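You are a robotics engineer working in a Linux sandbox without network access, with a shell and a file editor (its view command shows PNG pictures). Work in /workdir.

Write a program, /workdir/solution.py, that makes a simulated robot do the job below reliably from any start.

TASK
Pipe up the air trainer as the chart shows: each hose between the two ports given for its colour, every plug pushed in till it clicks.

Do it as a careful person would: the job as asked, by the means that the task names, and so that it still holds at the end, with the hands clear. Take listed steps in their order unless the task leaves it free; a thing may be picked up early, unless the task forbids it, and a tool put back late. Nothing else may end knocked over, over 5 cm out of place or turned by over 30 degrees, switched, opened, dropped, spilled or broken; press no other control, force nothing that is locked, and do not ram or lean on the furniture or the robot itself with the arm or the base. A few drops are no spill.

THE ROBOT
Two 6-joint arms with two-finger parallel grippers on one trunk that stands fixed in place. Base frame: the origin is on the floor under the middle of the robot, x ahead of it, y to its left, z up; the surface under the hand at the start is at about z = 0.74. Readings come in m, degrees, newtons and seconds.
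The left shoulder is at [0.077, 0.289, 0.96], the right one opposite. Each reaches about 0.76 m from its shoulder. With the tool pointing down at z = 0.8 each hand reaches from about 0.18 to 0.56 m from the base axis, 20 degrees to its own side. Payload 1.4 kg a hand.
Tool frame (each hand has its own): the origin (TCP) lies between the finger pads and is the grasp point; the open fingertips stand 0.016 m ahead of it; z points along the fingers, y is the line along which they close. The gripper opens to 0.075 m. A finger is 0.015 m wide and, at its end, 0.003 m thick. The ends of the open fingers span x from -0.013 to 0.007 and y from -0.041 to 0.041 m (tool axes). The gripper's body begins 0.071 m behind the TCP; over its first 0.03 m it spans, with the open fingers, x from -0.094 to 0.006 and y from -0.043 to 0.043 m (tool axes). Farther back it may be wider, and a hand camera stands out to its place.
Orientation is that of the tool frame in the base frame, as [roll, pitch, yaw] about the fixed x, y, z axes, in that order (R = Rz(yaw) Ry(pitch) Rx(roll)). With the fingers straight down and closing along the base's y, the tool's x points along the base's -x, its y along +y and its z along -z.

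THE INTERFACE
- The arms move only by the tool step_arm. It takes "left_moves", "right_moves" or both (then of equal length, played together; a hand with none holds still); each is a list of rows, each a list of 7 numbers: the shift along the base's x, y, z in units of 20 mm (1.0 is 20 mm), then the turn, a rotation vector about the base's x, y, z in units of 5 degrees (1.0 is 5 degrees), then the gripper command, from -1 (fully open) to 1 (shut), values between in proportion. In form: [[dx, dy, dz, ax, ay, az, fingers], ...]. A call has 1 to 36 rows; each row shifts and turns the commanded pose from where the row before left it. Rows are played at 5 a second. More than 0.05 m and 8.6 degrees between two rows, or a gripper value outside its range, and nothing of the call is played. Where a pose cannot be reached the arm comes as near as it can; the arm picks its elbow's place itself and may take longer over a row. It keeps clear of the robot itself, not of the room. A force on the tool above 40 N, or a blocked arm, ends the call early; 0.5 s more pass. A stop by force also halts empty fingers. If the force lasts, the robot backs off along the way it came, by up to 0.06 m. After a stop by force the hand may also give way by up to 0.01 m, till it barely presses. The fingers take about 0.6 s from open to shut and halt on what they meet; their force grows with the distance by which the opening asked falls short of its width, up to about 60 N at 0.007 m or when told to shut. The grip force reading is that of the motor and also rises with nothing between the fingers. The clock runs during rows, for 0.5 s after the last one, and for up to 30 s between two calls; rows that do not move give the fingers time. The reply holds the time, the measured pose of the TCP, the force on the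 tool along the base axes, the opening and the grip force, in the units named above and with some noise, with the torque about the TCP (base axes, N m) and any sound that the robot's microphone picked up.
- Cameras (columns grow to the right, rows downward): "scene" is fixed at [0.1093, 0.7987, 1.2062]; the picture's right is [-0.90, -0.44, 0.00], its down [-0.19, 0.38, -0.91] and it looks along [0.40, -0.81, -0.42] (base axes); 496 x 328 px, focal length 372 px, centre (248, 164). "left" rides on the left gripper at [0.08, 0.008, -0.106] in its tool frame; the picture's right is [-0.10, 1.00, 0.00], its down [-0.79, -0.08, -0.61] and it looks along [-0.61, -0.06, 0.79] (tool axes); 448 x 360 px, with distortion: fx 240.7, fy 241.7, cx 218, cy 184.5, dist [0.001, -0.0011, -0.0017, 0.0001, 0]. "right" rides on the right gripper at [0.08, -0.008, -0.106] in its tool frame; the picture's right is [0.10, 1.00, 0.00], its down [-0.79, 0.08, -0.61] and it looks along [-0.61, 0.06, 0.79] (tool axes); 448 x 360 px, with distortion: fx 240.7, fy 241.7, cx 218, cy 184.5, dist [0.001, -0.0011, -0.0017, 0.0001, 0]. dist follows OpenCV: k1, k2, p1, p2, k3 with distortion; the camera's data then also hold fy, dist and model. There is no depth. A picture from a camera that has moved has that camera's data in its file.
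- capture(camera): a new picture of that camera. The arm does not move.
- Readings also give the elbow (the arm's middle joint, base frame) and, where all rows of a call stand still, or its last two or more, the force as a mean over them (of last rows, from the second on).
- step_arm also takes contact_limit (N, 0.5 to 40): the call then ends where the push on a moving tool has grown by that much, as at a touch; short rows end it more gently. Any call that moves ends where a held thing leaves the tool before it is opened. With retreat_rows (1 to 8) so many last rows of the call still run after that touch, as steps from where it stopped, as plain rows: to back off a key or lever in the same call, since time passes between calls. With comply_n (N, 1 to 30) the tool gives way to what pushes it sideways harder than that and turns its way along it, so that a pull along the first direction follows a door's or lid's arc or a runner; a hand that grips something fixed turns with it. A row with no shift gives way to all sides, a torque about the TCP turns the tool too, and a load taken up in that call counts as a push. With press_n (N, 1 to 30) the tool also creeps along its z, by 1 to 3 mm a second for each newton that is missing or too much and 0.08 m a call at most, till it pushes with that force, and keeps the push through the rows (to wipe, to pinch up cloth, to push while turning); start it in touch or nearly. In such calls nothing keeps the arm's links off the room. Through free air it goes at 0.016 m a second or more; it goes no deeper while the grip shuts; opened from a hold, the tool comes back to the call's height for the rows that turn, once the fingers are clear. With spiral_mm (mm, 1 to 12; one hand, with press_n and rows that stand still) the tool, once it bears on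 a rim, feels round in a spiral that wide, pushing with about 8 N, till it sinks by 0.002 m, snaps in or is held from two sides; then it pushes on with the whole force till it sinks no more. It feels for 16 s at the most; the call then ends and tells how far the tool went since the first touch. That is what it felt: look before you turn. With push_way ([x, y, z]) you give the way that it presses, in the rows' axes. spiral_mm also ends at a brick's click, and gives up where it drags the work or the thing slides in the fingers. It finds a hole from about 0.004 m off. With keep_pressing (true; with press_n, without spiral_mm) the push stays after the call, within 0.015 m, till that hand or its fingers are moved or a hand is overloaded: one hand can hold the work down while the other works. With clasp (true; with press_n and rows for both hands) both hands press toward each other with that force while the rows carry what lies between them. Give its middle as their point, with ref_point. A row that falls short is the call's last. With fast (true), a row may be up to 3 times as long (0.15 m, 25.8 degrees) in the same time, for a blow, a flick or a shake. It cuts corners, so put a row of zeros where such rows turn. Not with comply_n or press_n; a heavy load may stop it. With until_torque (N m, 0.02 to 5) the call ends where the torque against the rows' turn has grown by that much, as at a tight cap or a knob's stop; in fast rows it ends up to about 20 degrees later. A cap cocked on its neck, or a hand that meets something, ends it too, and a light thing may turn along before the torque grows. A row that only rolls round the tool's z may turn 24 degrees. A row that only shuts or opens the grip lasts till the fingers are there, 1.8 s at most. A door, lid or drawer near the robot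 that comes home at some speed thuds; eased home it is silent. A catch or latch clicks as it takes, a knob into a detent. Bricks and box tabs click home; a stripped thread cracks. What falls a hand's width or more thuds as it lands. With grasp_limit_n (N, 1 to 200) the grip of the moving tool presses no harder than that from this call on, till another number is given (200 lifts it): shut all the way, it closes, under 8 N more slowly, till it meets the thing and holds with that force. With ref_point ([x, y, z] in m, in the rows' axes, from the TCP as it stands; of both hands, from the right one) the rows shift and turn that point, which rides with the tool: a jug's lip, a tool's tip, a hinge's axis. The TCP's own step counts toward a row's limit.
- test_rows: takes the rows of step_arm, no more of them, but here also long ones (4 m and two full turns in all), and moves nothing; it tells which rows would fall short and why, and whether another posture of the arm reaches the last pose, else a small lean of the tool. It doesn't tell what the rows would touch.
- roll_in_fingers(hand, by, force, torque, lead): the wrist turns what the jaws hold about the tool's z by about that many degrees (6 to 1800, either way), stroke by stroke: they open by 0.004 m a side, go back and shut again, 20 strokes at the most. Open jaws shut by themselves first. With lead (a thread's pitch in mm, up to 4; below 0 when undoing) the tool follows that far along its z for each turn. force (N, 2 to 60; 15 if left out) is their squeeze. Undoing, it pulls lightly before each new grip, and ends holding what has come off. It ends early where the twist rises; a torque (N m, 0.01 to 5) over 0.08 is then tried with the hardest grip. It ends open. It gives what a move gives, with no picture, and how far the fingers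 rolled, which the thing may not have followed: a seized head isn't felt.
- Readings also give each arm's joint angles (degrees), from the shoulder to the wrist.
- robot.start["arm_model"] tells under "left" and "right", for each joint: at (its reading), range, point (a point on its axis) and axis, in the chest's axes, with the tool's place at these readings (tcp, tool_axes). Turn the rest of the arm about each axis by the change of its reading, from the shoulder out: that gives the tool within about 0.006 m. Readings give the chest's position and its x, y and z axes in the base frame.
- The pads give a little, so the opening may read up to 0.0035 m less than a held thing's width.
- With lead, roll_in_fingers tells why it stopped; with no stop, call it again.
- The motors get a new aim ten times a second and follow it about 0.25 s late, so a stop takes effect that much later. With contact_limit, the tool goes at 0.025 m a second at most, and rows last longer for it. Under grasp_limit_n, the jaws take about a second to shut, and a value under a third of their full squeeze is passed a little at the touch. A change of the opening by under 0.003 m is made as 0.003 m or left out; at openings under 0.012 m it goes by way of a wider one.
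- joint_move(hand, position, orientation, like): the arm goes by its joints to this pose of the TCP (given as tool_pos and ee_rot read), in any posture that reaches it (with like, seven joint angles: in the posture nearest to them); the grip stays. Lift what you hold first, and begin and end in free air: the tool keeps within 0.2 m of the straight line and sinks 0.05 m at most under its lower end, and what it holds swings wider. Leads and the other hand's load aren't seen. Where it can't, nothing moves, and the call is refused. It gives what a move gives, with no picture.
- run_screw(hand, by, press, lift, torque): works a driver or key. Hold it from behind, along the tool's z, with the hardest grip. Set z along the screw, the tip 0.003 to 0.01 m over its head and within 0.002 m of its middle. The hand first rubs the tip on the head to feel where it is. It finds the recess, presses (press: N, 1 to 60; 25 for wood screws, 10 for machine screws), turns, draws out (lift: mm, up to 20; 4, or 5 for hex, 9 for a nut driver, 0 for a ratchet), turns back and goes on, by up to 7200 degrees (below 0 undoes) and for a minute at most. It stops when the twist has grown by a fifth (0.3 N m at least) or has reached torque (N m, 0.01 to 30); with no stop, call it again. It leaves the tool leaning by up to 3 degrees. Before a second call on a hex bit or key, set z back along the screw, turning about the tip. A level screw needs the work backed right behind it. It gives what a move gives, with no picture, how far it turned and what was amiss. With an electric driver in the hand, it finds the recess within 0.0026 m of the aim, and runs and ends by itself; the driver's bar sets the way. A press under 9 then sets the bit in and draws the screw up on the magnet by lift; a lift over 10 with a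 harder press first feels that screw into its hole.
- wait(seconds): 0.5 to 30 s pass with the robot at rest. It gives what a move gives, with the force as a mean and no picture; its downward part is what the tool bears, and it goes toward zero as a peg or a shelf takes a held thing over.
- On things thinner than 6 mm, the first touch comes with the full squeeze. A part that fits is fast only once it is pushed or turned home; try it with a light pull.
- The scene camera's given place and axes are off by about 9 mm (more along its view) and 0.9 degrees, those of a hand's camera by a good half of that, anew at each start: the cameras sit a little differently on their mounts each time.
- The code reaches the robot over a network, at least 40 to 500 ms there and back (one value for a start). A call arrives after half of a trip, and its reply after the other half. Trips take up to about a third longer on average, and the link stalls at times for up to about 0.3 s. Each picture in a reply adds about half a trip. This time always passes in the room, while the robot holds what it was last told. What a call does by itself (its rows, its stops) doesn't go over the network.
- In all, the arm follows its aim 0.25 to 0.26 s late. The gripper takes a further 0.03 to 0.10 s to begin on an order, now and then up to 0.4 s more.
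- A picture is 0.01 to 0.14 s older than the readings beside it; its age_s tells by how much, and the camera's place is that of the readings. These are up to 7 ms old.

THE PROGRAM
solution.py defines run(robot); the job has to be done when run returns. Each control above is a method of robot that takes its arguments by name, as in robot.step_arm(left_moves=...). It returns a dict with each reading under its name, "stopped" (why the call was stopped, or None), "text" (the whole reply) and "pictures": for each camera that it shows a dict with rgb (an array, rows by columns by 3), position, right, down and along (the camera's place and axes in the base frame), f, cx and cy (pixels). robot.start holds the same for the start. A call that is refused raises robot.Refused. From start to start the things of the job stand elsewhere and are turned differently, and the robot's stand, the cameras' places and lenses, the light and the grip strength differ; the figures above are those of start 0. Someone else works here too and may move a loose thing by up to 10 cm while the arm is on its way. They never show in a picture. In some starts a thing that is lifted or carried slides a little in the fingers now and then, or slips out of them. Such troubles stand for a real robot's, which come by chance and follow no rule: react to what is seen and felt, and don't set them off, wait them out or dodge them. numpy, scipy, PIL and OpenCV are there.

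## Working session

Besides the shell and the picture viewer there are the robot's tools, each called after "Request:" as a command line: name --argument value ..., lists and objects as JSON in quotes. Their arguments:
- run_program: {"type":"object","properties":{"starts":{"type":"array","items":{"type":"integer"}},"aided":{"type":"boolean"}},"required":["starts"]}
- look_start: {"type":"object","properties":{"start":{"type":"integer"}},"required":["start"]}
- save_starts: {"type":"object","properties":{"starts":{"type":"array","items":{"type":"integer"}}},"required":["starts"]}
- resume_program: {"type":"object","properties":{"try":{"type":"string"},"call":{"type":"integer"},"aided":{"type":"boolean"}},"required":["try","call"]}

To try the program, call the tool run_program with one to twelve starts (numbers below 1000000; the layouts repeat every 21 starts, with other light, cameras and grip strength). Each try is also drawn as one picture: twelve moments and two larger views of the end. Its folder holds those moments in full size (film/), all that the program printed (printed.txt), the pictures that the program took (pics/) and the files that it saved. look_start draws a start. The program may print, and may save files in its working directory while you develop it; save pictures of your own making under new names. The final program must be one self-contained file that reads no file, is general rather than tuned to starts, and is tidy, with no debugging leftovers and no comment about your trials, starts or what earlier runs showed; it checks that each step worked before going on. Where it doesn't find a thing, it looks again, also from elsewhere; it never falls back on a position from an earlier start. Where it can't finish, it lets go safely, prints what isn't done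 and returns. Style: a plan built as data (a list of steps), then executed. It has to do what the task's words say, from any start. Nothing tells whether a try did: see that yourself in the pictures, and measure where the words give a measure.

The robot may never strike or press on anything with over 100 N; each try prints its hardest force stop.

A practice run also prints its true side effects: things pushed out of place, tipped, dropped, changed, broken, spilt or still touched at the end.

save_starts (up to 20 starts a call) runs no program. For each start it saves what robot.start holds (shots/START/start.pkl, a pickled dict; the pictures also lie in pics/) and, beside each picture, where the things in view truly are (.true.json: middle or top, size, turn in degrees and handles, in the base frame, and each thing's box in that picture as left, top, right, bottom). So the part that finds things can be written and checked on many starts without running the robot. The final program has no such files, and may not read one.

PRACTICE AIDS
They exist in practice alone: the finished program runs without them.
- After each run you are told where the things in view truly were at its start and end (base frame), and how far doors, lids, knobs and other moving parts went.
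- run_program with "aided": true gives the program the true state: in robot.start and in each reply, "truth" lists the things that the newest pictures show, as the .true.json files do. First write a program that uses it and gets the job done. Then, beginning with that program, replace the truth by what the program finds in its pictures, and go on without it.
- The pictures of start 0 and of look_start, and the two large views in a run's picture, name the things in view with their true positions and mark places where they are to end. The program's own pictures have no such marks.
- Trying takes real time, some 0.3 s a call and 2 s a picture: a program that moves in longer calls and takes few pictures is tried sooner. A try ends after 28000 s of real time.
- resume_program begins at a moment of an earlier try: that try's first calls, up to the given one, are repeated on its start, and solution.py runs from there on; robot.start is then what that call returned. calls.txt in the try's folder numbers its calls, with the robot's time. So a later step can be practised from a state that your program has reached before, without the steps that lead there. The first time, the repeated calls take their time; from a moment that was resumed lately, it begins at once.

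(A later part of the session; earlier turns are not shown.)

```bash
cd /workdir && wc -l src/*.py && cat src/f_rig.py
```

```text
   81 src/a_geom.py
   55 src/b_arm.py
  165 src/c_view.py
   45 src/d_board.py
  154 src/e_plug.py
  230 src/f_rig.py
  691 src/g_job.py
 1421 total

# ---------------------------------------------------------------- the robot

TIP = np.array([0.005, 0, 0.016])  # the fingertips' corner that the hand's camera sees, in the tool frame
FINGER_END = np.array([[-0.013, 0, 0.016], [0.007, 0, 0.016]])
FINGER_SLANT = unit([-0.071, 0, 0.081])  # square to the fingers' slanted edge
PALM_CORNER = np.array([-0.094, 0, -0.071])
CAMERA, CAMERA_RADIUS = np.array([0.08, 0, -0.106]), 0.026
TRUNK = np.array([0.145, 0.15, -0.085])  # the upper front corner of the robot's trunk, from the chest
JOINT_STIFFNESS = np.array([300, 300, 300, 10, 10, 10])
WIDE = 0.075
TABLE_HEIGHT = 0.74  # roughly; the pictures tell it better


class Trouble(Exception):
    """A step did not work out."""


class Hand:
    """One arm with its gripper and camera."""

    def __init__(self, start, side, slot):
        self.side, self.arm, self.slot = side, Arm(start, side), slot
        self.outward = 1 if side == "left" else -1
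        self.held = None  # the pose, in the tool frame, of the plug between the fingers
        self.note(start)
        self.aim, self.asked = self.read, self.gap  # the commanded pose and opening
        self.astray = False  # after a stop the commanded pose is not well known till the hand has moved in free air
        self.posture = self.arm.inverse(self.read)[0]  # at the last sight of the trainer
        self.mount = self.read.inv() * View(start["pictures"][side], self.gap).stated
        self.anchor = self.arm.jacobian(self.arm.inverse(Pose(self.arm.base + [0.3, 0, -0.1], tool(0, 0)))[0])[:3]

    def note(self, reply):
        turn = Rotation.from_euler("xyz", reply[self.side + "_ee_rot"], degrees=True)
        self.read = Pose(reply[self.side + "_tool_pos"], turn.as_matrix())
        self.gap = reply[self.side + "_opening"]
        if self.gap < 0.009:
            self.held = None

    def radial(self, point):
        return azimuth(point - self.arm.base)


class Rig:
    """Moves the hands to true poses, learning from its pictures how far the readings are off.

    The estimate holds the trainer's place and turn, then for each hand its joints' offsets, a shift of
    the whole arm and the error of the camera's mount.
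    """

    def __init__(self, robot):
        self.robot, self.sounds, self.trunk = robot, set(), TRUNK + robot.start["chest position"]
        self.hands = [Hand(robot.start, side, 4 + 15 * i) for i, side in enumerate(("left", "right"))]
        per_hand = np.r_[np.radians([0.4] * 3 + [3] * 3), [0.004] * 6, np.radians([0.4] * 3)]
        self.estimate = np.r_[0, 0, TABLE_HEIGHT, 0, np.zeros(30)]
        self.covariance = np.diag(np.r_[0.1, 0.1, 0.01, 0.3, per_hand, per_hand] ** 2)

    def board(self, estimate=None):
        x = self.estimate if estimate is None else estimate
        return Pose(x[:3], rotv(UP * x[3]))

    def true(self, hand, read=None, estimate=None):
        """Where the tool truly is at this reading."""
        x = (self.estimate if estimate is None else estimate)[hand.slot:]
        return hand.arm.forward(hand.arm.inverse(read or hand.read)[0] + x[:6]) + (x[6:9] - hand.anchor @ x[:6])

    def mount(self, hand, estimate=None):
        return hand.mount.nudged((self.estimate if estimate is None else estimate)[hand.slot + 9:hand.slot + 15])

    def joints(self, hand, pose):
        """The joint readings at which the tool truly has this pose, and the room left there, also to the trunk."""
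        x = self.estimate[hand.slot:]
        q, room = hand.arm.inverse(pose + (hand.anchor @ x[:6] - x[6:9]))
        q = q - x[:6]
        off_trunk = norm(np.maximum(np.abs(pose(CAMERA)) - self.trunk, 0)) - CAMERA_RADIUS - 0.015
        return q, min(room, off_trunk * 400, *np.degrees((hand.arm.limits - q[:, None]) * [-1, 1]).ravel())

    def learn(self, misfit, noise):
        """Kalman update that drives misfit(estimate) toward zero; a misfit far beyond belief is left out."""
        now = misfit(self.estimate)
        H = np.array([(misfit(self.estimate + 1e-5 * e) - now) / 1e-5 for e in np.eye(len(self.estimate))]).T
        weight = np.linalg.inv(H @ self.covariance @ H.T + noise)
        if now @ weight @ now > 60:
            return False
        gain = self.covariance @ H.T @ weight
        self.estimate = self.estimate - gain @ now
        self.covariance = self.covariance - gain @ H @ self.covariance
        return True

    def capture(self, hand):
        view = View(self.listen(self.robot.capture(camera=hand.side))["pictures"][hand.side], hand.gap)
        view.read = view.stated * hand.mount.inv()
        view.camera = self.true(hand, view.read) * self.mount(hand)
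        view.trainer = None
        return view

    def sight(self, hand, view, fit):
        """Learns from the trainer's pose in a picture."""
        def misfit(x):
            return fit.pose.offset_to((self.true(hand, view.read, x) * self.mount(hand, x)).inv() * self.board(x))
        posture, drift = hand.arm.inverse(view.read)[0], np.zeros(len(self.estimate))
        drift[hand.slot + 3:hand.slot + 9] = np.repeat([0.01, 0.002], 3) ** 2 * (0.08 + norm(posture - hand.posture))
        self.covariance += np.diag(drift)
        hand.posture = posture
        if self.learn(misfit, 3 * fit.covariance + np.diag(np.r_[[0.0003] * 3, [0.002] * 3] ** 2)):
            view.camera, view.trainer = self.true(hand, view.read) * self.mount(hand), fit.pose

    def look(self, hand):
        view = self.capture(hand)
        fit = fit_trainer(view, [view.camera.inv() * self.board()], 36)
        if fit:
            self.sight(hand, view, fit)
        return view

    def play(self, aims, **options):
        """Commands the hands to their lists of poses, one a row; tells whether all rows were played."""
        for first in range(0, max(map(len, aims.values())), 36):
            ways = {hand: [hand.aim] + poses[first:first + 36] for hand, poses in aims.items()}
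            rows = {hand.side + "_moves": [
                np.r_[(b.p - a.p) / 0.02, np.degrees(logr(b.R @ a.R.T)) / 5, 1 - 2 * hand.asked / WIDE].tolist()
                for a, b in zip(way, way[1:])] for hand, way in ways.items()}
            holding = [hand for hand in aims if hand.held]
            reply = self.note(self.robot.step_arm(**rows, **options))
            short = bool(reply["stopped"]) or "out of reach" in reply["text"]
            for hand in self.hands:
                way = ways.get(hand, [hand.aim])
                moved, hand.aim, hand.astray = way[-1] is not way[0], way[-1], hand.astray or short
                if "row's line" in reply["text"]:
                    line = unit(way[-1].p - way[0].p) if moved else np.zeros(3)
                    hand.aim += line * dot(hand.read.p - hand.aim.p, line)
                elif reply["stopped"] or (short and moved):
                    hand.aim = hand.read
            if not all(hand.held for hand in holding):
                raise Trouble("a plug has slipped out of the fingers")
            if short:
                return False
        return True

    def note(self, reply):
        for hand in self.hands:
            hand.note(reply)
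        return self.listen(reply)

    def listen(self, reply):
        for line in reply["text"].splitlines():
            if line.startswith("heard"):
                self.sounds.update(sound for sound in ("snap", "pop") if sound in line)
        return reply

    def wait(self, seconds):
        self.note(self.robot.wait(seconds=seconds))

    def rows(self, ways, pace):
        """Commanded poses on the joints' straight ways through these joint readings; eased when the pace is slow."""
        ways = {hand: np.array([hand.arm.inverse(hand.aim)[0], *way]) for hand, way in ways.items()}
        legs = len(next(iter(ways.values()))) - 1

        def poses(hand, times):
            return [hand.arm.forward(q) for q in
                    np.array([np.interp(times, range(legs + 1), joint) for joint in ways[hand].T]).T]

        fine, cost = np.linspace(0, legs, 12 * legs + 1), 1e-6
        for hand in ways:
            way = poses(hand, fine)
            steps = np.array([a.offset_to(b) for a, b in zip(way, way[1:])])
            cost = np.maximum(cost, np.maximum(norm(steps[:, :3]) / 0.045, norm(steps[:, 3:]) / np.radians(7.7)))
        done = np.linspace(0, 1, int(cost.sum() / pace) + 2)[1:]
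        if pace < 0.65:
            done = done * done * (3 - 2 * done)
        times = np.interp(done * cost.sum(), np.r_[0, cost.cumsum()], fine)
        return {hand: poses(hand, times) for hand in ways}

    def go(self, ways, pace=1.0):
        """Moves the hands together through their lists of true poses."""
        solved = {hand: [self.joints(hand, pose) for pose in poses] for hand, poses in ways.items()}
        if min(room for way in solved.values() for _, room in way) < 0:
            raise Trouble("a pose is out of reach")
        aims = self.rows({hand: [q for q, _ in way] for hand, way in solved.items()}, pace)
        if not self.play({hand: way + way[-1:] for hand, way in aims.items()}):
            raise Trouble("an arm was stopped on its way")
        for hand in ways:
            if hand.astray:
                hand.aim, hand.astray = hand.read, False

    def adjust(self, hand, pose, tolerance=0.001):
        """Moves straight to a true pose close by, taking up what the soft joints leave."""
        for _ in range(3):
            now = self.true(hand)
            shift, turn = pose.p - now.p, logr(pose.R @ now.R.T)
            if norm(shift) < tolerance and norm(turn) < 0.015:
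                return
            count = int(max(norm(shift) / 0.012, norm(turn) / 0.07)) + 1
            aims = [Pose(hand.aim.p + shift * t, rotv(turn * t) @ hand.aim.R) for t in np.arange(1, count + 1) / count]
            if not self.play({hand: aims + aims[-1:]}):
                raise Trouble("an arm was stopped while it was lining up")

    def grip(self, hand, gap):
        hand.asked, hand.held = gap, None
        self.play({hand: [hand.aim] * 3})

    def loaded(self, hand, aim, force):
        """The command under which the soft joints, held at the aim, press straight down with this force."""
        q = hand.arm.inverse(aim)[0]
        return hand.arm.forward(q - force * hand.arm.jacobian(q)[2] / JOINT_STIFFNESS)

    def raised(self, hand, pose, height):
        """A pose above this one, leaning no more differently than the arm needs."""
        for turn in (0, 6, -6, 12, -12, 20, -20, 30, -30, 45):
            high = Pose(np.r_[pose.p[:2], max(pose.p[2], height)], pose.R @ rotv([0, -np.radians(turn), 0]))
            if self.joints(hand, high)[1] > 4:
                return high
        return Pose(np.r_[pose.p[:2], max(pose.p[2], height)], tool(hand.radial(pose.p), 30))


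def hand_points(gap):
    """Spheres (centre in the tool frame, radius) that outline the fingers, the palm and the camera."""
    spheres = [(*CAMERA, CAMERA_RADIUS)] + [(*(CAMERA - [0.07 * t, 0, 0.02 * t]), 0.005) for t in (0.3, 0.5, 0.7)]
    for t in np.linspace(0, 1, 11):
        for x, z in ((0.004, 0.016 - 0.087 * t), (-0.093 * t - 0.001, 0.016 - 0.071 * t)):
            spheres += [(x, s * (gap / 2 + w), z, 0) for s in (-1, 1) for w in (0, 0.003 + 0.028 * t ** 1.3)]
    spheres += [(x, y, z, 0) for x in (0.006, -0.094) for y in np.linspace(-0.05, 0.05, 9) for z in (-0.075, -0.1)]
    spheres += [(-0.044, 0, z, 0.045) for z in (-0.125, -0.166)]
    return np.array(spheres)[:, :3], np.array(spheres)[:, 3]


def hands_apart(one, other):
    """Least distance between two hands at these poses."""
    points, radii = hand_points(0.03)
    return (norm(one(points)[:, None] - other(points)) - radii - radii[:, None]).min()
```

```bash
cd /workdir && sed -n 1,420p src/g_job.py
```

```text
# ---------------------------------------------------------------- the job

# The chart: each hose's two ports in the order of plugging, with the hand that has the easier way to each.
CHART = {"red": {"main valve PILOT": "left", "button OUT": "right"},
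         "blue": {"main valve IN": "right", "supply A": "left"},
         "yellow": {"main valve OUT": "right", "cylinder IN": "left"},
         "green": {"button IN": "right", "supply B": "left"}}
GRASP_GAP = 0.030
REGRASP_GAP = 0.026
HOVER = 0.045  # of the fingertips over a lying plug, for a last look
TRAVEL = 0.22  # height over the table for moves across it
TRIES = 6

Grasp = namedtuple("Grasp", "merit hand plug lean turn")


def hose_length(colour):
    """Between its plugs: the ports' distance and the two bends."""
    return norm(np.subtract(*(PORTS[port] for port in CHART[colour]))) + 0.15


def ready(hand):
    """Whether the hand holds a plug in a way that lets it plug it in."""
    return hand.held is not None and 45 < angle_of(hand.held) < 68


def tilted(R, az, angle):
    """The axes R with their upper side tipped toward the azimuth."""
    return rotv(heading(az + 90) * np.radians(angle)) @ R


class Job:
    def __init__(self, robot):
        self.rig = Rig(robot)
        self.hands = self.rig.hands
        self.plugged = {}  # the ports that have a plug in them, and whether it has clicked
        self.loose = {colour: [] for colour in CHART}
        self.setbacks = 0

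    @property
    def table(self):
        return self.rig.estimate[2]

    def port(self, name):
        return self.rig.board()(PORTS[name])

    def other(self, hand):
        return self.hands[hand is self.hands[0]]

    def hand_for(self, colour, port):
        return self.hands[CHART[colour][port] == "right"]

    def open_ports(self, colour):
        return [port for port in CHART[colour] if port not in self.plugged]

    # ------------------------------------------------------------ room to move

    def clearance(self, pose, gap, apart=None):
        """Least distance from a hand at this pose to the trainer and the plugs, but for one plug or port apart."""
        points, radii = hand_points(gap)
        points = pose(points)
        boxes = np.array(TRAINER.bounds + [PORTS[port] + [[-0.008, -0.008, 0], [0.008, 0.008, 0.07]]
                                           for port in self.plugged if port != apart])
        local = self.rig.board().inv()(points)[:, None]
        distance = norm(np.maximum(np.maximum(boxes[:, 0] - local, local - boxes[:, 1]), 0)).min(1)
        for plug in sum(self.loose.values(), []):
            if plug is not apart:
                beads = plug(np.outer(np.linspace(0.005, 0.04, 6), UP))
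                distance = np.minimum(distance, norm(points[:, None] - beads).min(1) - PLUG_RADIUS)
        return (distance - radii).min()

    def travel(self, hand, pose, gap):
        """Takes an empty hand to a true pose; the other hand makes way first."""
        other = self.other(hand)
        if other.held is None and norm(other.read.p - pose.p) < 0.6:
            self.park(other)
        self.cross(hand, pose, gap)

    def cross(self, hand, pose, gap):
        """Up, across and down; the fingers move only once they are clear."""
        rig, now = self.rig, self.rig.true(hand)
        way = [rig.raised(hand, end, self.table + TRAVEL) for end in (now, pose)] + [pose]
        if now.p[2] < self.table + 0.15:
            lift = now + UP * 0.03
            rig.go({hand: [lift] * bool(rig.joints(hand, lift)[1] > 0) + [way.pop(0)]})
        hand.asked = gap
        rig.go({hand: way})

    def rise(self, hands):
        """Takes hands that are down among the plugs straight up."""
        now = {hand: self.rig.true(hand) for hand in hands}
        ways = {hand: [self.rig.raised(hand, pose, self.table + 0.17)] for hand, pose in now.items()
                if pose.p[2] < self.table + 0.16 and self.rig.board().inv()(pose.p)[0] > -0.1}
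        if ways:
            self.rig.go(ways, 0.6)

    def park(self, hand):
        spot = np.r_[hand.arm.base[:2] + [0.24, 0.06 * hand.outward], self.table + 0.26]
        if norm(self.rig.true(hand).p - spot) > 0.04:
            self.cross(hand, Pose(spot, tool(hand.radial(spot), 20)), 0.02)

    # ------------------------------------------------------------ looking

    def look(self, hand):
        """A picture, which also renews what is known of the loose plugs in it."""
        view = self.rig.look(hand)
        for colour, known in self.loose.items():
            found = [plug for plug in lying_plugs(view, colour, self.table + PLUG_RADIUS) if self.on_table(view, plug)]
            self.loose[colour] = found + [
                plug for plug in known if all(norm(plug.p - new.p) > 0.02 for new in found)
                and not view.shows(view.pixels(view.camera.inv()(plug([[0, 0, 0], [0, 0, 0.06]]))), 15).all()]
        return view

    def on_table(self, view, plug):
        """Tells a plug on the table from the trainer's coloured parts, the plugs in it and the chart."""
        board = self.rig.board().inv()
        eye, middle = board(view.camera.p), board(plug(MIDDLE))
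        way = unit(middle - eye)
        sleeves = np.array([PORTS[port] + UP * z - eye for port in self.plugged for z in (0.01, 0.025, 0.04)] + [UP])
        return (middle[0] < 0.11 and TRAINER.first_hit(eye, way[None])[0] < 0
                and norm(np.cross(sleeves, way)).min() > 0.012)

    def viewpoint(self, hand, spot):
        """A pose from which the hand's camera has this spot of the table in the clear part of its picture."""
        az = hand.radial(spot)
        poses = [Pose(np.r_[spot[:2], self.table + 0.2] - heading(az) * back, tool(az, lean))
                 for back, lean in ((0, 0), (0.02, 5), (0.04, 12), (0.07, 20), (0.11, 28), (0.15, 35))]
        return next((pose for pose in poses if self.rig.joints(hand, pose)[1] > 4), None)

    def search(self, colour):
        """Looks over the table till a plug of that colour is found that a hand can take."""
        board = self.rig.board()
        places = (-0.12, 0.36), (0.02, 0.33), (-0.06, 0.5), (-0.22, 0.4), (-0.2, 0.15)
        spots = [board([x, y * side, 0]) for x, y in places for side in (1, -1)]
        for spot in spots:
            if self.grasps(colour):
                return
            hand = min(self.hands, key=lambda hand: norm(spot - hand.arm.base))
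            pose = self.viewpoint(hand, spot)
            if pose:
                self.travel(hand, pose, 0.004)
                self.look(hand)
        if not self.grasps(colour):
            raise Trouble(f"no {colour} plug is to be seen that a hand can take")

    def find_trainer(self):
        rig = self.rig
        for shift in (0.05, -0.05, 0.15, -0.15):
            hand = self.hands[shift < 0]
            spot = np.array([0.46, shift, self.table + 0.22])
            self.travel(hand, Pose(spot, tool(hand.radial(spot) / 2, 22)), 0.004)
            view = rig.capture(hand)
            blobs, _, stats, centres = cv2.connectedComponentsWithStats(np.uint8(tint(view.rgb, "teal") > 0.45))
            guesses = []
            for index in np.argsort(-stats[1:, 4])[:3] + 1:
                ray = view.camera.R @ view.rays(centres[index])
                button = view.camera.p + ray * (self.table + BUTTON[2] - view.camera.p[2]) / ray[2]
                turns = rotv(np.outer(np.radians([0, -12, 12, -24, 24]), UP))
                guesses += [view.camera.inv() * Pose(button - R @ BUTTON, R) for R in turns if 0.25 < button[0] < 0.7]
            fit = fit_trainer(view, guesses, 12)
            if fit and fit.share > 0.75 and fit.count > 400:
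                seen = view.camera * fit.pose
                rig.estimate[[0, 1, 3]] = *seen.p[:2], np.radians(azimuth(seen.R[:, 0]))
                rig.sight(hand, view, fit)
                if view.trainer:
                    return
        raise Trouble("the trainer is not to be seen")

    def calibrate(self, side):
        """Finds the open fingertips in the hand's own picture, over the bare table before the trainer."""
        rig, hand = self.rig, self.hands[side == "right"]
        for y in (0.16, 0.1, 0.22, 0.28):
            spot = np.array([0.3, y * hand.outward, self.table + 0.12])
            self.travel(hand, Pose(spot, tool(hand.radial(spot), -15)), WIDE)
            view = self.look(hand)
            tips = TIP + np.outer([-1, 1], [0, hand.gap / 2 + 0.0015, 0])
            seen = [fingertip(view, near) for near in view.pixels(rig.mount(hand).inv()(tips))]
            if all(tip is not None for tip in seen) and rig.learn(
                    lambda x: (view.pixels(rig.mount(hand, x).inv()(tips)) - seen).ravel(), np.eye(4) * 0.4 ** 2):
                break
        else:
            raise Trouble(f"the {side} fingertips are not to be seen")
        for x, y, lean in ((-0.06, 0.13, 15), (-0.06, 0.33, 12)):
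            spot = rig.board()([x, y * hand.outward, 0.2])
            self.travel(hand, Pose(spot, tool(hand.radial(spot), lean)), 0.004)
            self.look(hand)

    # ------------------------------------------------------------ taking a hose from the table

    def grasp_pose(self, plug, lean, turn):
        """The fingertips on the table astride the sleeve; turn is 0 or 180, for a hand turned end for end."""
        az = azimuth(plug.R[:, 2])
        R = tool(az + turn, lean)
        tcp = plug(MIDDLE) - R @ FINGER_END.mean(0)
        return Pose(np.r_[tcp[:2], self.table - (FINGER_END @ R[2]).min()], R)

    def rate(self, hand, plug, lean, turn):
        """A grasp with its merit, which is above zero where the hand reaches it and has room."""
        pose = self.grasp_pose(plug, lean, turn)
        room = min(self.rig.joints(hand, pose + UP * z)[1] for z in (0, HOVER))
        merit = min(room - 2, 12) / 12
        if merit > 0:
            merit = min(merit, (self.clearance(pose, GRASP_GAP, plug) - 0.001) / 0.012)
        return Grasp(merit, hand, plug, lean, turn)

    def grasps(self, colour):
        """The ways to take a lying plug of that colour, best first."""
        grasps = [self.rate(hand, plug, lean, turn) for plug in self.loose[colour] for hand in self.hands
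                  for lean in (-20, -10, 0, 10, 20, 30) for turn in (0, 180)]
        return sorted((g for g in grasps if g.merit > 0), key=lambda g: g.lean / 100 + g.turn / 200 - g.merit)

    def fetch(self, colour):
        """Gets hold of the hose: from the table, or out of its first port if the other plug was lost."""
        if not self.open_ports(colour) or any(hand.held for hand in self.hands):
            return
        plugged = [port for port in CHART[colour] if port in self.plugged]
        if plugged:
            self.unplug(colour, plugged[0])
        else:
            self.pick_up(colour)

    def pick_up(self, colour):
        self.search(colour)
        rig, (_, hand, known, lean, turn) = self.rig, self.grasps(colour)[0]
        self.travel(hand, self.grasp_pose(known, lean, turn) + UP * HOVER, GRASP_GAP)
        self.look(hand)
        plug = min(self.loose[colour], key=lambda new: norm(new.p - known.p), default=None)
        if plug is None or norm(plug.p - known.p) > 0.025 or self.rate(hand, plug, lean, turn).merit < -0.15:
            raise Trouble(f"the {colour} plug does not lie as expected")
        pose = self.grasp_pose(plug, lean, turn)
        rig.adjust(hand, pose + UP * 0.018, 0.0015)
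        self.touch_down(hand, pose)
        self.loose[colour] = []
        if not self.close_on(hand, plug):
            raise Trouble(f"the fingers missed the lying {colour} plug")
        now = rig.true(hand)
        spot = np.r_[now.p[:2], self.hang_spot()[2]]
        spot += (hand.arm.base - spot) * [1, 1, 0] * max(0, 1 - 0.4 / norm((spot - hand.arm.base)[:2]))
        high = self.holding_pose(hand, colour, spot, hand.radial(spot))
        rig.go({hand: [rig.raised(hand, now, now.p[2] + 0.04), high]}, 0.4)

    def touch_down(self, hand, pose):
        """Lowers the hand till the fingertips rest on the table, which they should at about this pose."""
        above = np.inf
        for _ in range(7):
            before, above = above, self.rig.true(hand).p[2] - pose.p[2]
            if above < 0.002 or before - 0.0003 < above < 0.008:
                return
            drops = np.linspace(0, above + 0.006, int(above / 0.004) + 3)[1:]
            self.rig.play({hand: [hand.aim + UP * -drop for drop in drops]}, contact_limit=9)
        raise Trouble("the fingers met something above the table")

    def close_on(self, hand, plug):
        """Shuts the fingers on a plug at this pose; if they meet none, opens them again and tells so."""
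        held, opening = squeezed(self.rig.true(hand).inv() * plug), hand.asked
        self.rig.grip(hand, 0)
        if not 0.011 < hand.gap < 0.017:
            self.rig.grip(hand, opening)
            return False
        hand.held = held
        return True

    def check_hold(self, hand, view, colour):
        """Puts the held plug's pose right along its axis by the picture."""
        shift = hand.held and sleeve_start(view, self.rig.mount(hand).inv() * hand.held, colour)
        if shift is None:
            self.rig.grip(hand, WIDE)
            raise Trouble(f"the {colour} plug is not in the fingers")
        hand.held += hand.held.R[:, 2] * shift

    # ------------------------------------------------------------ taking a hanging plug

    def hang_spot(self):
        """Where a plug is made to hang: before the trainer, between the hands."""
        return np.array([self.rig.estimate[0] - 0.16, 0, self.table + 0.145])

    def holding_pose(self, hand, colour, spot=None, az=None):
        """The pose from which the hose's other plug hangs at the spot; the heading differs after each setback.

        A plug held ready stays upright. With any other the hand is rolled, so that the hose leaves it
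        sideways and takes no kink.
        """
        spot = (self.hang_spot() if spot is None else spot) + UP * hose_length(colour)
        az = -(65, 86, 50)[self.setbacks % 3] * hand.outward if az is None else az
        if ready(hand):
            return Pose(spot - UP * 0.038 - heading(az) * 0.04, tool(az, 70))
        R = tool(az, 85) @ rotv(UP * np.radians(100 * hand.outward))
        end = spot + UP * 0.006 - heading(azimuth(R @ hand.held.R[:, 2])) * 0.028
        return Pose(end - R @ hand.held(UP * PLUG_LENGTH), R)

    def abreast(self):
        """Both hands side by side, each with its plug."""
        spots = [self.hang_spot() + [0, 0.07 * hand.outward, 0.12] for hand in self.hands]
        return {hand: [Pose(spot, tool(-52 * hand.outward, 60))] for hand, spot in zip(self.hands, spots)}

    def hand_over(self, colour):
        """Gives each hand a plug, held ready for plugging in: each in turn takes the one that hangs from the other."""
        for _ in range(3):
            if len(self.open_ports(colour)) < 2 or all(map(ready, self.hands)):
                return
            holder = max(self.hands, key=lambda hand: (ready(hand), hand.held is not None))
            taker = self.other(holder)
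            if holder.held is None:
                raise Trouble(f"the {colour} hose was dropped")
            if taker.held:
                self.let_hang(holder, taker, colour)
            else:
                self.stand_back(taker)
                self.rise([holder])
                self.rig.go({holder: [self.holding_pose(holder, colour)]}, 0.35)
            self.take_hanging(taker, colour)
        raise Trouble(f"the {colour} plugs cannot be taken the right way")

    def let_hang(self, holder, hand, colour):
        """The holder rises while the hand lowers its plug to where it will hang, and lets go of it there."""
        rig, ways, az = self.rig, self.abreast(), -72 * hand.outward
        R = tool(az, np.clip(angle_of(hand.held), 60, 80))
        ways[holder].append(self.holding_pose(holder, colour))
        ways[hand].append(Pose(self.hang_spot() + UP * 0.005 - R @ hand.held(MIDDLE), R))
        rig.go(ways, 0.6)
        rig.grip(hand, WIDE)
        rig.go({hand: [rig.true(hand) + heading(az) * -0.05]}, 0.6)

    def circle(self, hand, az):
        """Takes the open hand round the hanging hose, at a distance, till it points toward az."""
        start = azimuth(self.hang_spot() - self.rig.true(hand).p)
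        if norm(self.hang_spot() - self.rig.true(hand).p) < 0.06:
            start = azimuth(hand.read.R[:, 2])
        turns = [tool(a, 57) for a in np.linspace(start, az, int(abs(az - start) / 16) + 2)]
        hand.asked = WIDE
        self.rig.go({hand: [Pose(self.hang_spot() - R @ [0.018, 0, 0.1], R) for R in turns]})

    def stand_back(self, hand):
        """Parks an empty hand, first going round the hanging hose if it is at it."""
        if norm(self.rig.true(hand).p - self.hang_spot()) < 0.08:
            self.circle(hand, -60 * hand.outward)
        self.park(hand)

    def at_rest(self, hand, view, colour):
        """A picture like this one, taken once nothing of that colour swings in it any more."""
        for _ in range(12):
            self.rig.wait(0.5)
            before, view = view, self.rig.capture(hand)
            change = cv2.GaussianBlur(tint(view.rgb, colour) - tint(before.rgb, colour), (0, 0), 2.5)
            if np.abs(change).max() < 0.2:
                break
            self.rig.wait(1.5)
        return view

    def side_grasp(self, hand, plug, hose):
        """The plug's frame turned with x along the best way to it, and the tool pose for taking it that way.

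        The pose is within reach, and fingers and palm stay clear of the hose, which passes through the given point.
        """
        rig, options = self.rig, []
        for az in np.arange(25.0, 101, 5):
            frame = plug_at(plug(MIDDLE), plug.R[:, 2], heading(-az * hand.outward))
            for angle in (54, 58, 62, 66):
                pose = frame * in_fingers(angle, 0.008, 0.036).inv()
                room = min(rig.joints(hand, pose + frame.R[:, 0] * back)[1] for back in (0, -0.05))
                inward = -azimuth(pose.R[:, 2]) * hand.outward
                if room > 4 and inward > 15 and hands_apart(pose, rig.true(self.other(hand))) > 0.025:
                    line = pose.inv()(np.linspace(plug(UP * PLUG_LENGTH), hose, 8))
                    edge = np.maximum(dot(line - FINGER_END[0], FINGER_SLANT), 0.043 - np.abs(line[:, 1])).min()
                    palm = dot(hose - pose(PALM_CORNER), frame.R[:, 0])
                    options.append((max(0, 0.018 - min(palm, edge)) / 0.003 + (angle - 54) / 8
                                    + abs(az - 55) / 50 + max(0, 12 - room) / 6, frame, pose))
        if not options:
            raise Trouble("the hanging plug cannot be reached")
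        return min(options, key=lambda option: option[0])[1:]

    def take_hanging(self, hand, colour):
        rig, views = self.rig, []
        for az in (80, 20):
            self.circle(hand, -az * hand.outward)
            views.append(self.at_rest(hand, rig.look(hand), colour))
        plug = next(iter(plugs_near(views, colour, self.hang_spot(), (0.07, 0.07, 0.06))), None)
        if plug is None or plug.R[2, 2] < 0.6:
            raise Trouble(f"the hanging {colour} plug is not to be seen")
        plug, pose = self.side_grasp(hand, plug, hose_at(views, colour, plug([0, 0, 0.07]) + UP * 0.075))
        self.circle(hand, azimuth(plug.R[:, 0]))
        rig.go({hand: [pose + plug.R[:, 0] * -0.045]}, 0.7)
        seen = plug_again(self.at_rest(hand, rig.look(hand), colour), colour, plug)
        if seen is None:
            raise Trouble(f"the hanging {colour} plug has moved")
        rig.adjust(hand, pose + (seen(MIDDLE) - plug(MIDDLE)), 0.002)
        if not self.close_on(hand, seen):
            raise Trouble(f"the fingers missed the hanging {colour} plug")
        self.check_hold(hand, rig.capture(hand), colour)

    # ------------------------------------------------------------ plugging in

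    def approach(self, hand, port):
        """The azimuth from which the hand, with its plug, has most room at this port."""
        options = []
        for az in np.arange(-80.0, 81, 4):
            pose = upright(hand.held, self.port(port) - UP * 0.01, az)
            if min(self.rig.joints(hand, pose + UP * z)[1] for z in (0, 0.1)) > 8 and az * hand.outward < -15:
                free = min(self.clearance(pose + UP * z, GRASP_GAP) for z in (0, 0.03))
                options.append((min(free, 0.014) / 0.014 - abs(az + 40 * hand.outward) / 150, az))
        if not options:
            raise Trouble(f"the {hand.side} hand cannot reach {port}")
        return max(options)[1]

    def standby(self, hand, busy, colour):
        """Where a hand waits with its plug while the other one works at this pose; the hose stays slack."""
        options, centre = [], busy.p + heading(azimuth(busy.R[:, 2])) * 0.03 + UP * 0.03
        for way in range(100, 181, 10):
            for az in (25, 40, 55):
                tip = centre + heading(way * hand.outward) * min(0.2, hose_length(colour) - 0.12)
                pose = upright(hand.held, tip, -az * hand.outward)
                if self.rig.joints(hand, pose)[1] > 6:
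                    options.append((min(self.clearance(pose + UP * -0.03, 0.02), 0.05)
                                    + min(hands_apart(pose, busy), 0.07), pose))
        if not options:
            raise Trouble(f"the {hand.side} hand cannot follow")
        return max(options, key=lambda option: option[0])[1]

    def plug_in(self, colour, port):
```

```bash
cd /workdir && sed -n 420,700p src/g_job.py
```

```text
    def plug_in(self, colour, port):
        """Stands the held plug in its port and lets go of it."""
        if port in self.plugged:
            return
        rig, hand = self.rig, self.hand_for(colour, port)
        other = self.other(hand)
        if not ready(hand):
            raise Trouble(f"the {colour} plug is not held ready")
        az = self.approach(hand, port)
        hover = upright(hand.held, self.port(port) + UP * 0.028 - heading(az) * 0.004, az)
        self.rise(self.hands)
        if other.held:
            ways = self.abreast()
            standby = self.standby(other, hover + UP * -0.02, colour)
            ways[hand] += [hover + UP * 0.11, hover]
            ways[other] += [standby + UP * 0.08, standby]
        else:
            self.park(other)
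            ways = {hand: [hover + UP * 0.05, hover]}
        rig.go(ways, 0.6)
        for short in (0.0045, 0, 0.008, 0.002):
            for height in (0.008, 0.003):
                self.line_up(hand, colour, self.port(port) + UP * height - heading(az) * short, az)
            rig.sounds.discard("snap")
            if self.feel_in(hand, port, az) and self.sink(hand, port, az):
                self.plugged[port] = "snap" in rig.sounds
                self.release(hand)
                return
            self.pull_out(hand, port)
            tip = rig.true(hand)(hand.held.p)
            rig.go({hand: [upright(hand.held, np.r_[tip[:2], self.port(port)[2] + 0.02], az)]}, 0.4)
        # The plug may sit askew in the fingers by now, so it is let go of and taken anew.
        self.rise(self.hands)
        if other.held:
            self.let_hang(other, hand, colour)
        else:
            self.put_down()
        raise Trouble(f"the {colour} plug did not go into {port}")

    def line_up(self, hand, colour, tip, az):
        """Brings the held plug upright, with its tip to this point."""
        self.check_hold(hand, self.rig.look(hand), colour)
        self.rig.adjust(hand, upright(hand.held, tip, az))

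    def tip_offset(self, hand, port):
        """From the port to the held plug's tip, by a new picture."""
        rig, view = self.rig, self.rig.look(hand)
        if view.trainer is None:
            return rig.true(hand)(hand.held.p) - self.port(port)
        return rig.board().R @ (view.trainer.inv()(rig.mount(hand).inv()(hand.held.p)) - PORTS[port])

    def feel_in(self, hand, port, az):
        """Rests the tip on the collar and weaves it forward, while in line, till it catches; tells whether it did."""
        rig, forward, sideways = self.rig, tool(az, 70)[:, 2], heading(az + 90)
        tip = first = self.tip_offset(hand, port)
        aim = hand.aim + UP * -(tip[2] + 0.001)
        for _ in range(9):
            aside = dot(tip, sideways)
            advance = forward * 0.002 * (abs(aside) < 0.002)
            aim += sideways * -1.1 * aside
            weave = [aim + sideways * w + advance * k / 10
                     for k, w in enumerate(np.array([0, 2.5, 5, 0, -5, 0, 4, 0, -3, 0]) / 1000)]
            aim += advance
            rig.play({hand: [rig.loaded(hand, each, 1) for each in weave]
                     + [rig.loaded(hand, aim, force) for force in (2.5, 4, 4, 2.5, 1)]})
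            before, tip = tip, self.tip_offset(hand, port)
            if tip[2] < -0.0028:
                return abs(dot(tip, sideways)) < 0.0025 and abs(dot(tip, heading(az))) < 0.008
            if before is not first and abs(aside) < 0.0012 and norm((tip - before)[:2]) < 0.0004:
                return True
            if dot(tip - first, heading(az)) > 0.009:
                break
        return False

    def push(self, hand, R, force):
        """Pushes the held plug down (below zero: pulls it) with the tool turned to R, then eases off."""
        rig = self.rig
        aim = rig.loaded(hand, Pose(hand.read(hand.held.p) - R @ hand.held.p - UP * 0.002 * np.sign(force), R), force)
        aims = rig.rows({hand: [hand.arm.inverse(aim)[0]]}, 0.3)[hand]
        if rig.play({hand: aims + [aim + R[:, 1] * w for w in (0.004, -0.004, 0)]}):
            rig.play(rig.rows({hand: [hand.arm.inverse(Pose(hand.read.p, R))[0]]}, 0.6))

    def sink(self, hand, port, az):
        """Pushes the plug, tilted this way and that, till it is deep enough to stand; tells whether the port has it."""
        rig, level, first = self.rig, hand.aim.R, self.tip_offset(hand, port)
        for tilt, force in ((0, 10), (4, 10), (-4, 10), (8, 12), (-8, 12), (0, 16)):
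            lowest = Pose(self.port(port) - UP * 0.01, tilted(rotv(UP * np.radians(az)), az, tilt)) * hand.held.inv()
            if tilt < 0 and self.clearance(lowest, GRASP_GAP) < 0:
                continue
            self.push(hand, tilted(level, az, tilt), force)
            if "snap" in rig.sounds:
                return True
            tip = self.tip_offset(hand, port)
            if norm((tip - first)[:2]) > 0.006:
                return False
            if tip[2] < -0.008 or hand.astray:
                break
        if tip[2] > -0.005:
            return False
        aim, tips = hand.aim, []
        for shift in (0.01, -0.01):
            rig.play({hand: [aim + heading(az + 90) * shift] * 2})
            tips.append(self.tip_offset(hand, port))
        rig.play({hand: [aim]})
        return norm(tips[0] - tips[1]) < 0.0045 and tips[1][2] < -0.005

    def pull_out(self, hand, port):
        level = hand.aim.R
        for force in (3, 6, 9, 12, 15, 18, 21, 24, 27, 30, 33):
            if self.tip_offset(hand, port)[2] > -0.002:
                return
            self.push(hand, level, -force)
        raise Trouble(f"the plug does not come out of {port}")

    # ------------------------------------------------------------ plugs that stand in their ports

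    def steep_grasp(self, hand, port, wanted):
        """The steepest hold of a plug in this port that the hand reaches, and its azimuth, near the wanted one."""
        options = []
        for az in wanted + np.arange(-40, 41, 8):
            for angle in range(22, 59, 4):
                held = in_fingers(angle, 0.004, 0.039)
                pose = upright(held, self.port(port) - UP * 0.01, az)
                if self.rig.joints(hand, pose)[1] > 10 and self.clearance(pose, REGRASP_GAP, port) > 0.004:
                    options.append((angle + abs(az - wanted) / 4, held, az))
                    break
        if not options:
            raise Trouble(f"the {hand.side} hand cannot reach {port}")
        return min(options, key=lambda option: option[0])[1:]

    def straddle(self, hand, colour, port):
        """Sets steep, open fingers astride the plug in a port; gives the plug's pose, or None if none shows."""
        rig, now = self.rig, self.rig.true(hand)
        near = norm(now.p - self.port(port)) < 0.05
        held, az = self.steep_grasp(hand, port, azimuth(now.R[:, 2]) if near else -40 * hand.outward)
        pose = upright(held, self.port(port) - UP * 0.01, az)
        if not near:
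            self.travel(hand, pose + (UP * 0.05 - heading(az) * 0.03), REGRASP_GAP)
            rig.look(hand)
            rig.adjust(hand, pose + (UP * 0.01 - heading(az) * 0.025), 0.002)
        rig.adjust(hand, pose, 0.002)
        view = rig.look(hand)
        plug = Pose(self.port(port) - UP * 0.01, np.eye(3))
        shift = sleeve_start(view, view.camera.inv() * plug, colour)
        if shift is None:
            return None
        plug += UP * np.clip(shift, -0.006, 0.004)
        rig.adjust(hand, upright(held, plug.p, az), 0.0015)
        return plug

    def seize(self, hand, colour, port):
        """Takes the plug in a port with steep fingers, for they can push harder; gives the plug's pose."""
        for _ in range(2):
            plug = self.straddle(hand, colour, port)
            if plug and self.close_on(hand, plug):
                return plug
            self.withdraw(hand)
        del self.plugged[port]
        raise Trouble(f"the {colour} plug is not in {port}")

    def release(self, hand):
        """Lets go of a plug in its port; a hand that was stopped also backs off, to regain its bearings."""
        self.rig.grip(hand, REGRASP_GAP)
        if hand.astray:
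            self.withdraw(hand)

    def withdraw(self, hand):
        """Takes the open hand off a standing plug, if it is at one."""
        now = self.rig.true(hand)
        if now.p[2] < self.table + 0.125:
            back = now + heading(azimuth(now.R[:, 2])) * -0.04
            self.rig.go({hand: [now + now.R[:, 2] * -0.03, self.rig.raised(hand, back, now.p[2] + 0.11)]}, 0.7)

    def press_home(self, colour, port):
        """Pushes the standing plug till it clicks; it jams unless it is pushed straight, so small tilts are tried."""
        rig, hand = self.rig, self.hand_for(colour, port)
        for force in (24, 30, 34):
            if self.plugged[port]:
                break
            self.seize(hand, colour, port)
            level, az = hand.aim.R, azimuth(hand.aim.R[:, 2])
            rig.sounds.discard("snap")
            for way, tilt, less in ((0, 0, 8), (0, 0, 0), (0, 3, 0), (90, 3, 0), (-90, 3, 0), (180, 3, 0)):
                self.push(hand, tilted(level, az + way, tilt), force - less)
                self.plugged[port] = "snap" in rig.sounds
                if self.plugged[port] or hand.astray:
                    break
            self.release(hand)
        self.withdraw(hand)
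        if not self.plugged[port]:
            raise Trouble(f"the {colour} plug did not click in {port}")

    def unplug(self, colour, port):
        hand = self.hand_for(colour, port)
        self.seize(hand, colour, port)
        self.pull_out(hand, port)
        del self.plugged[port]
        self.rig.wait(1)
        self.rig.sounds.discard("pop")

    def inspect(self):
        """After a pop, looks at every plug to see which one has come loose."""
        if "pop" not in self.rig.sounds:
            return
        for colour, ports in CHART.items():
            for port in (port for port in ports if self.plugged.get(port)):
                hand = self.hand_for(colour, port)
                self.plugged[port] = self.seize(hand, colour, port).p[2] < self.port(port)[2] - STEM + 0.0015
                self.release(hand)
                self.withdraw(hand)
        self.rig.sounds.discard("pop")

    # ------------------------------------------------------------ letting go

    def open_empty_hands(self):
        """Fingers that have lost their plug must not pinch the hose."""
        for hand in self.hands:
            if hand.held is None and hand.asked == 0:
                self.rig.grip(hand, GRASP_GAP)

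    def put_down(self):
        """Lays what the hands still hold on the table before the trainer."""
        for hand in self.hands:
            if self.other(hand).held and not hand.held:
                self.stand_back(hand)
        self.rise([hand for hand in self.hands if hand.held])
        spots = {hand: np.r_[self.hang_spot()[0], self.rig.true(hand).p[1], self.table + 0.05]
                 for hand in self.hands if hand.held}
        for hand, spot in spots.items():
            spot[1] = max(spot[1] * hand.outward, 0.07 if len(spots) > 1 else -0.1) * hand.outward
        if spots:
            self.rig.go({hand: [Pose(spot + UP * z, tool(hand.radial(spot), 20)) for z in (0.12, 0)]
                         for hand, spot in spots.items()}, 0.4)
        for hand in spots:
            self.rig.grip(hand, WIDE)
            self.park(hand)

    def clear_hands(self):
        for hand in self.hands:
            self.park(hand)

    def carry_out(self, stage):
        """Goes through the steps, beginning again after trouble; tells whether it got through."""
        for _ in range(TRIES):
            try:
                self.open_empty_hands()
                for name, *arguments in stage:
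                    getattr(self, name)(*arguments)
                return True
            except (Trouble, self.rig.robot.Refused) as trouble:
                print(trouble)
                self.setbacks += 1
        return False


# Stages of steps. A step that is done already passes at once, so the second round only mends what is amiss.
HOSES = [stage for colour, ports in CHART.items() for stage in (
    [("fetch", colour), ("hand_over", colour),
     *((step, colour, port) for port in ports for step in ("plug_in", "press_home"))],
    [("put_down",)])]
PLAN = [[("calibrate", "left")], [("calibrate", "right")], *HOSES, [("inspect",)], *HOSES, [("clear_hands",)]]


def run(robot):
    job = Job(robot)
    if job.carry_out([("find_trainer",)]):
        for stage in PLAN:
            job.carry_out(stage)
    for colour, ports in CHART.items():
        for port in ports:
            if not job.plugged.get(port):
                print(f"not done: the {colour} hose is not clicked into {port}")
```

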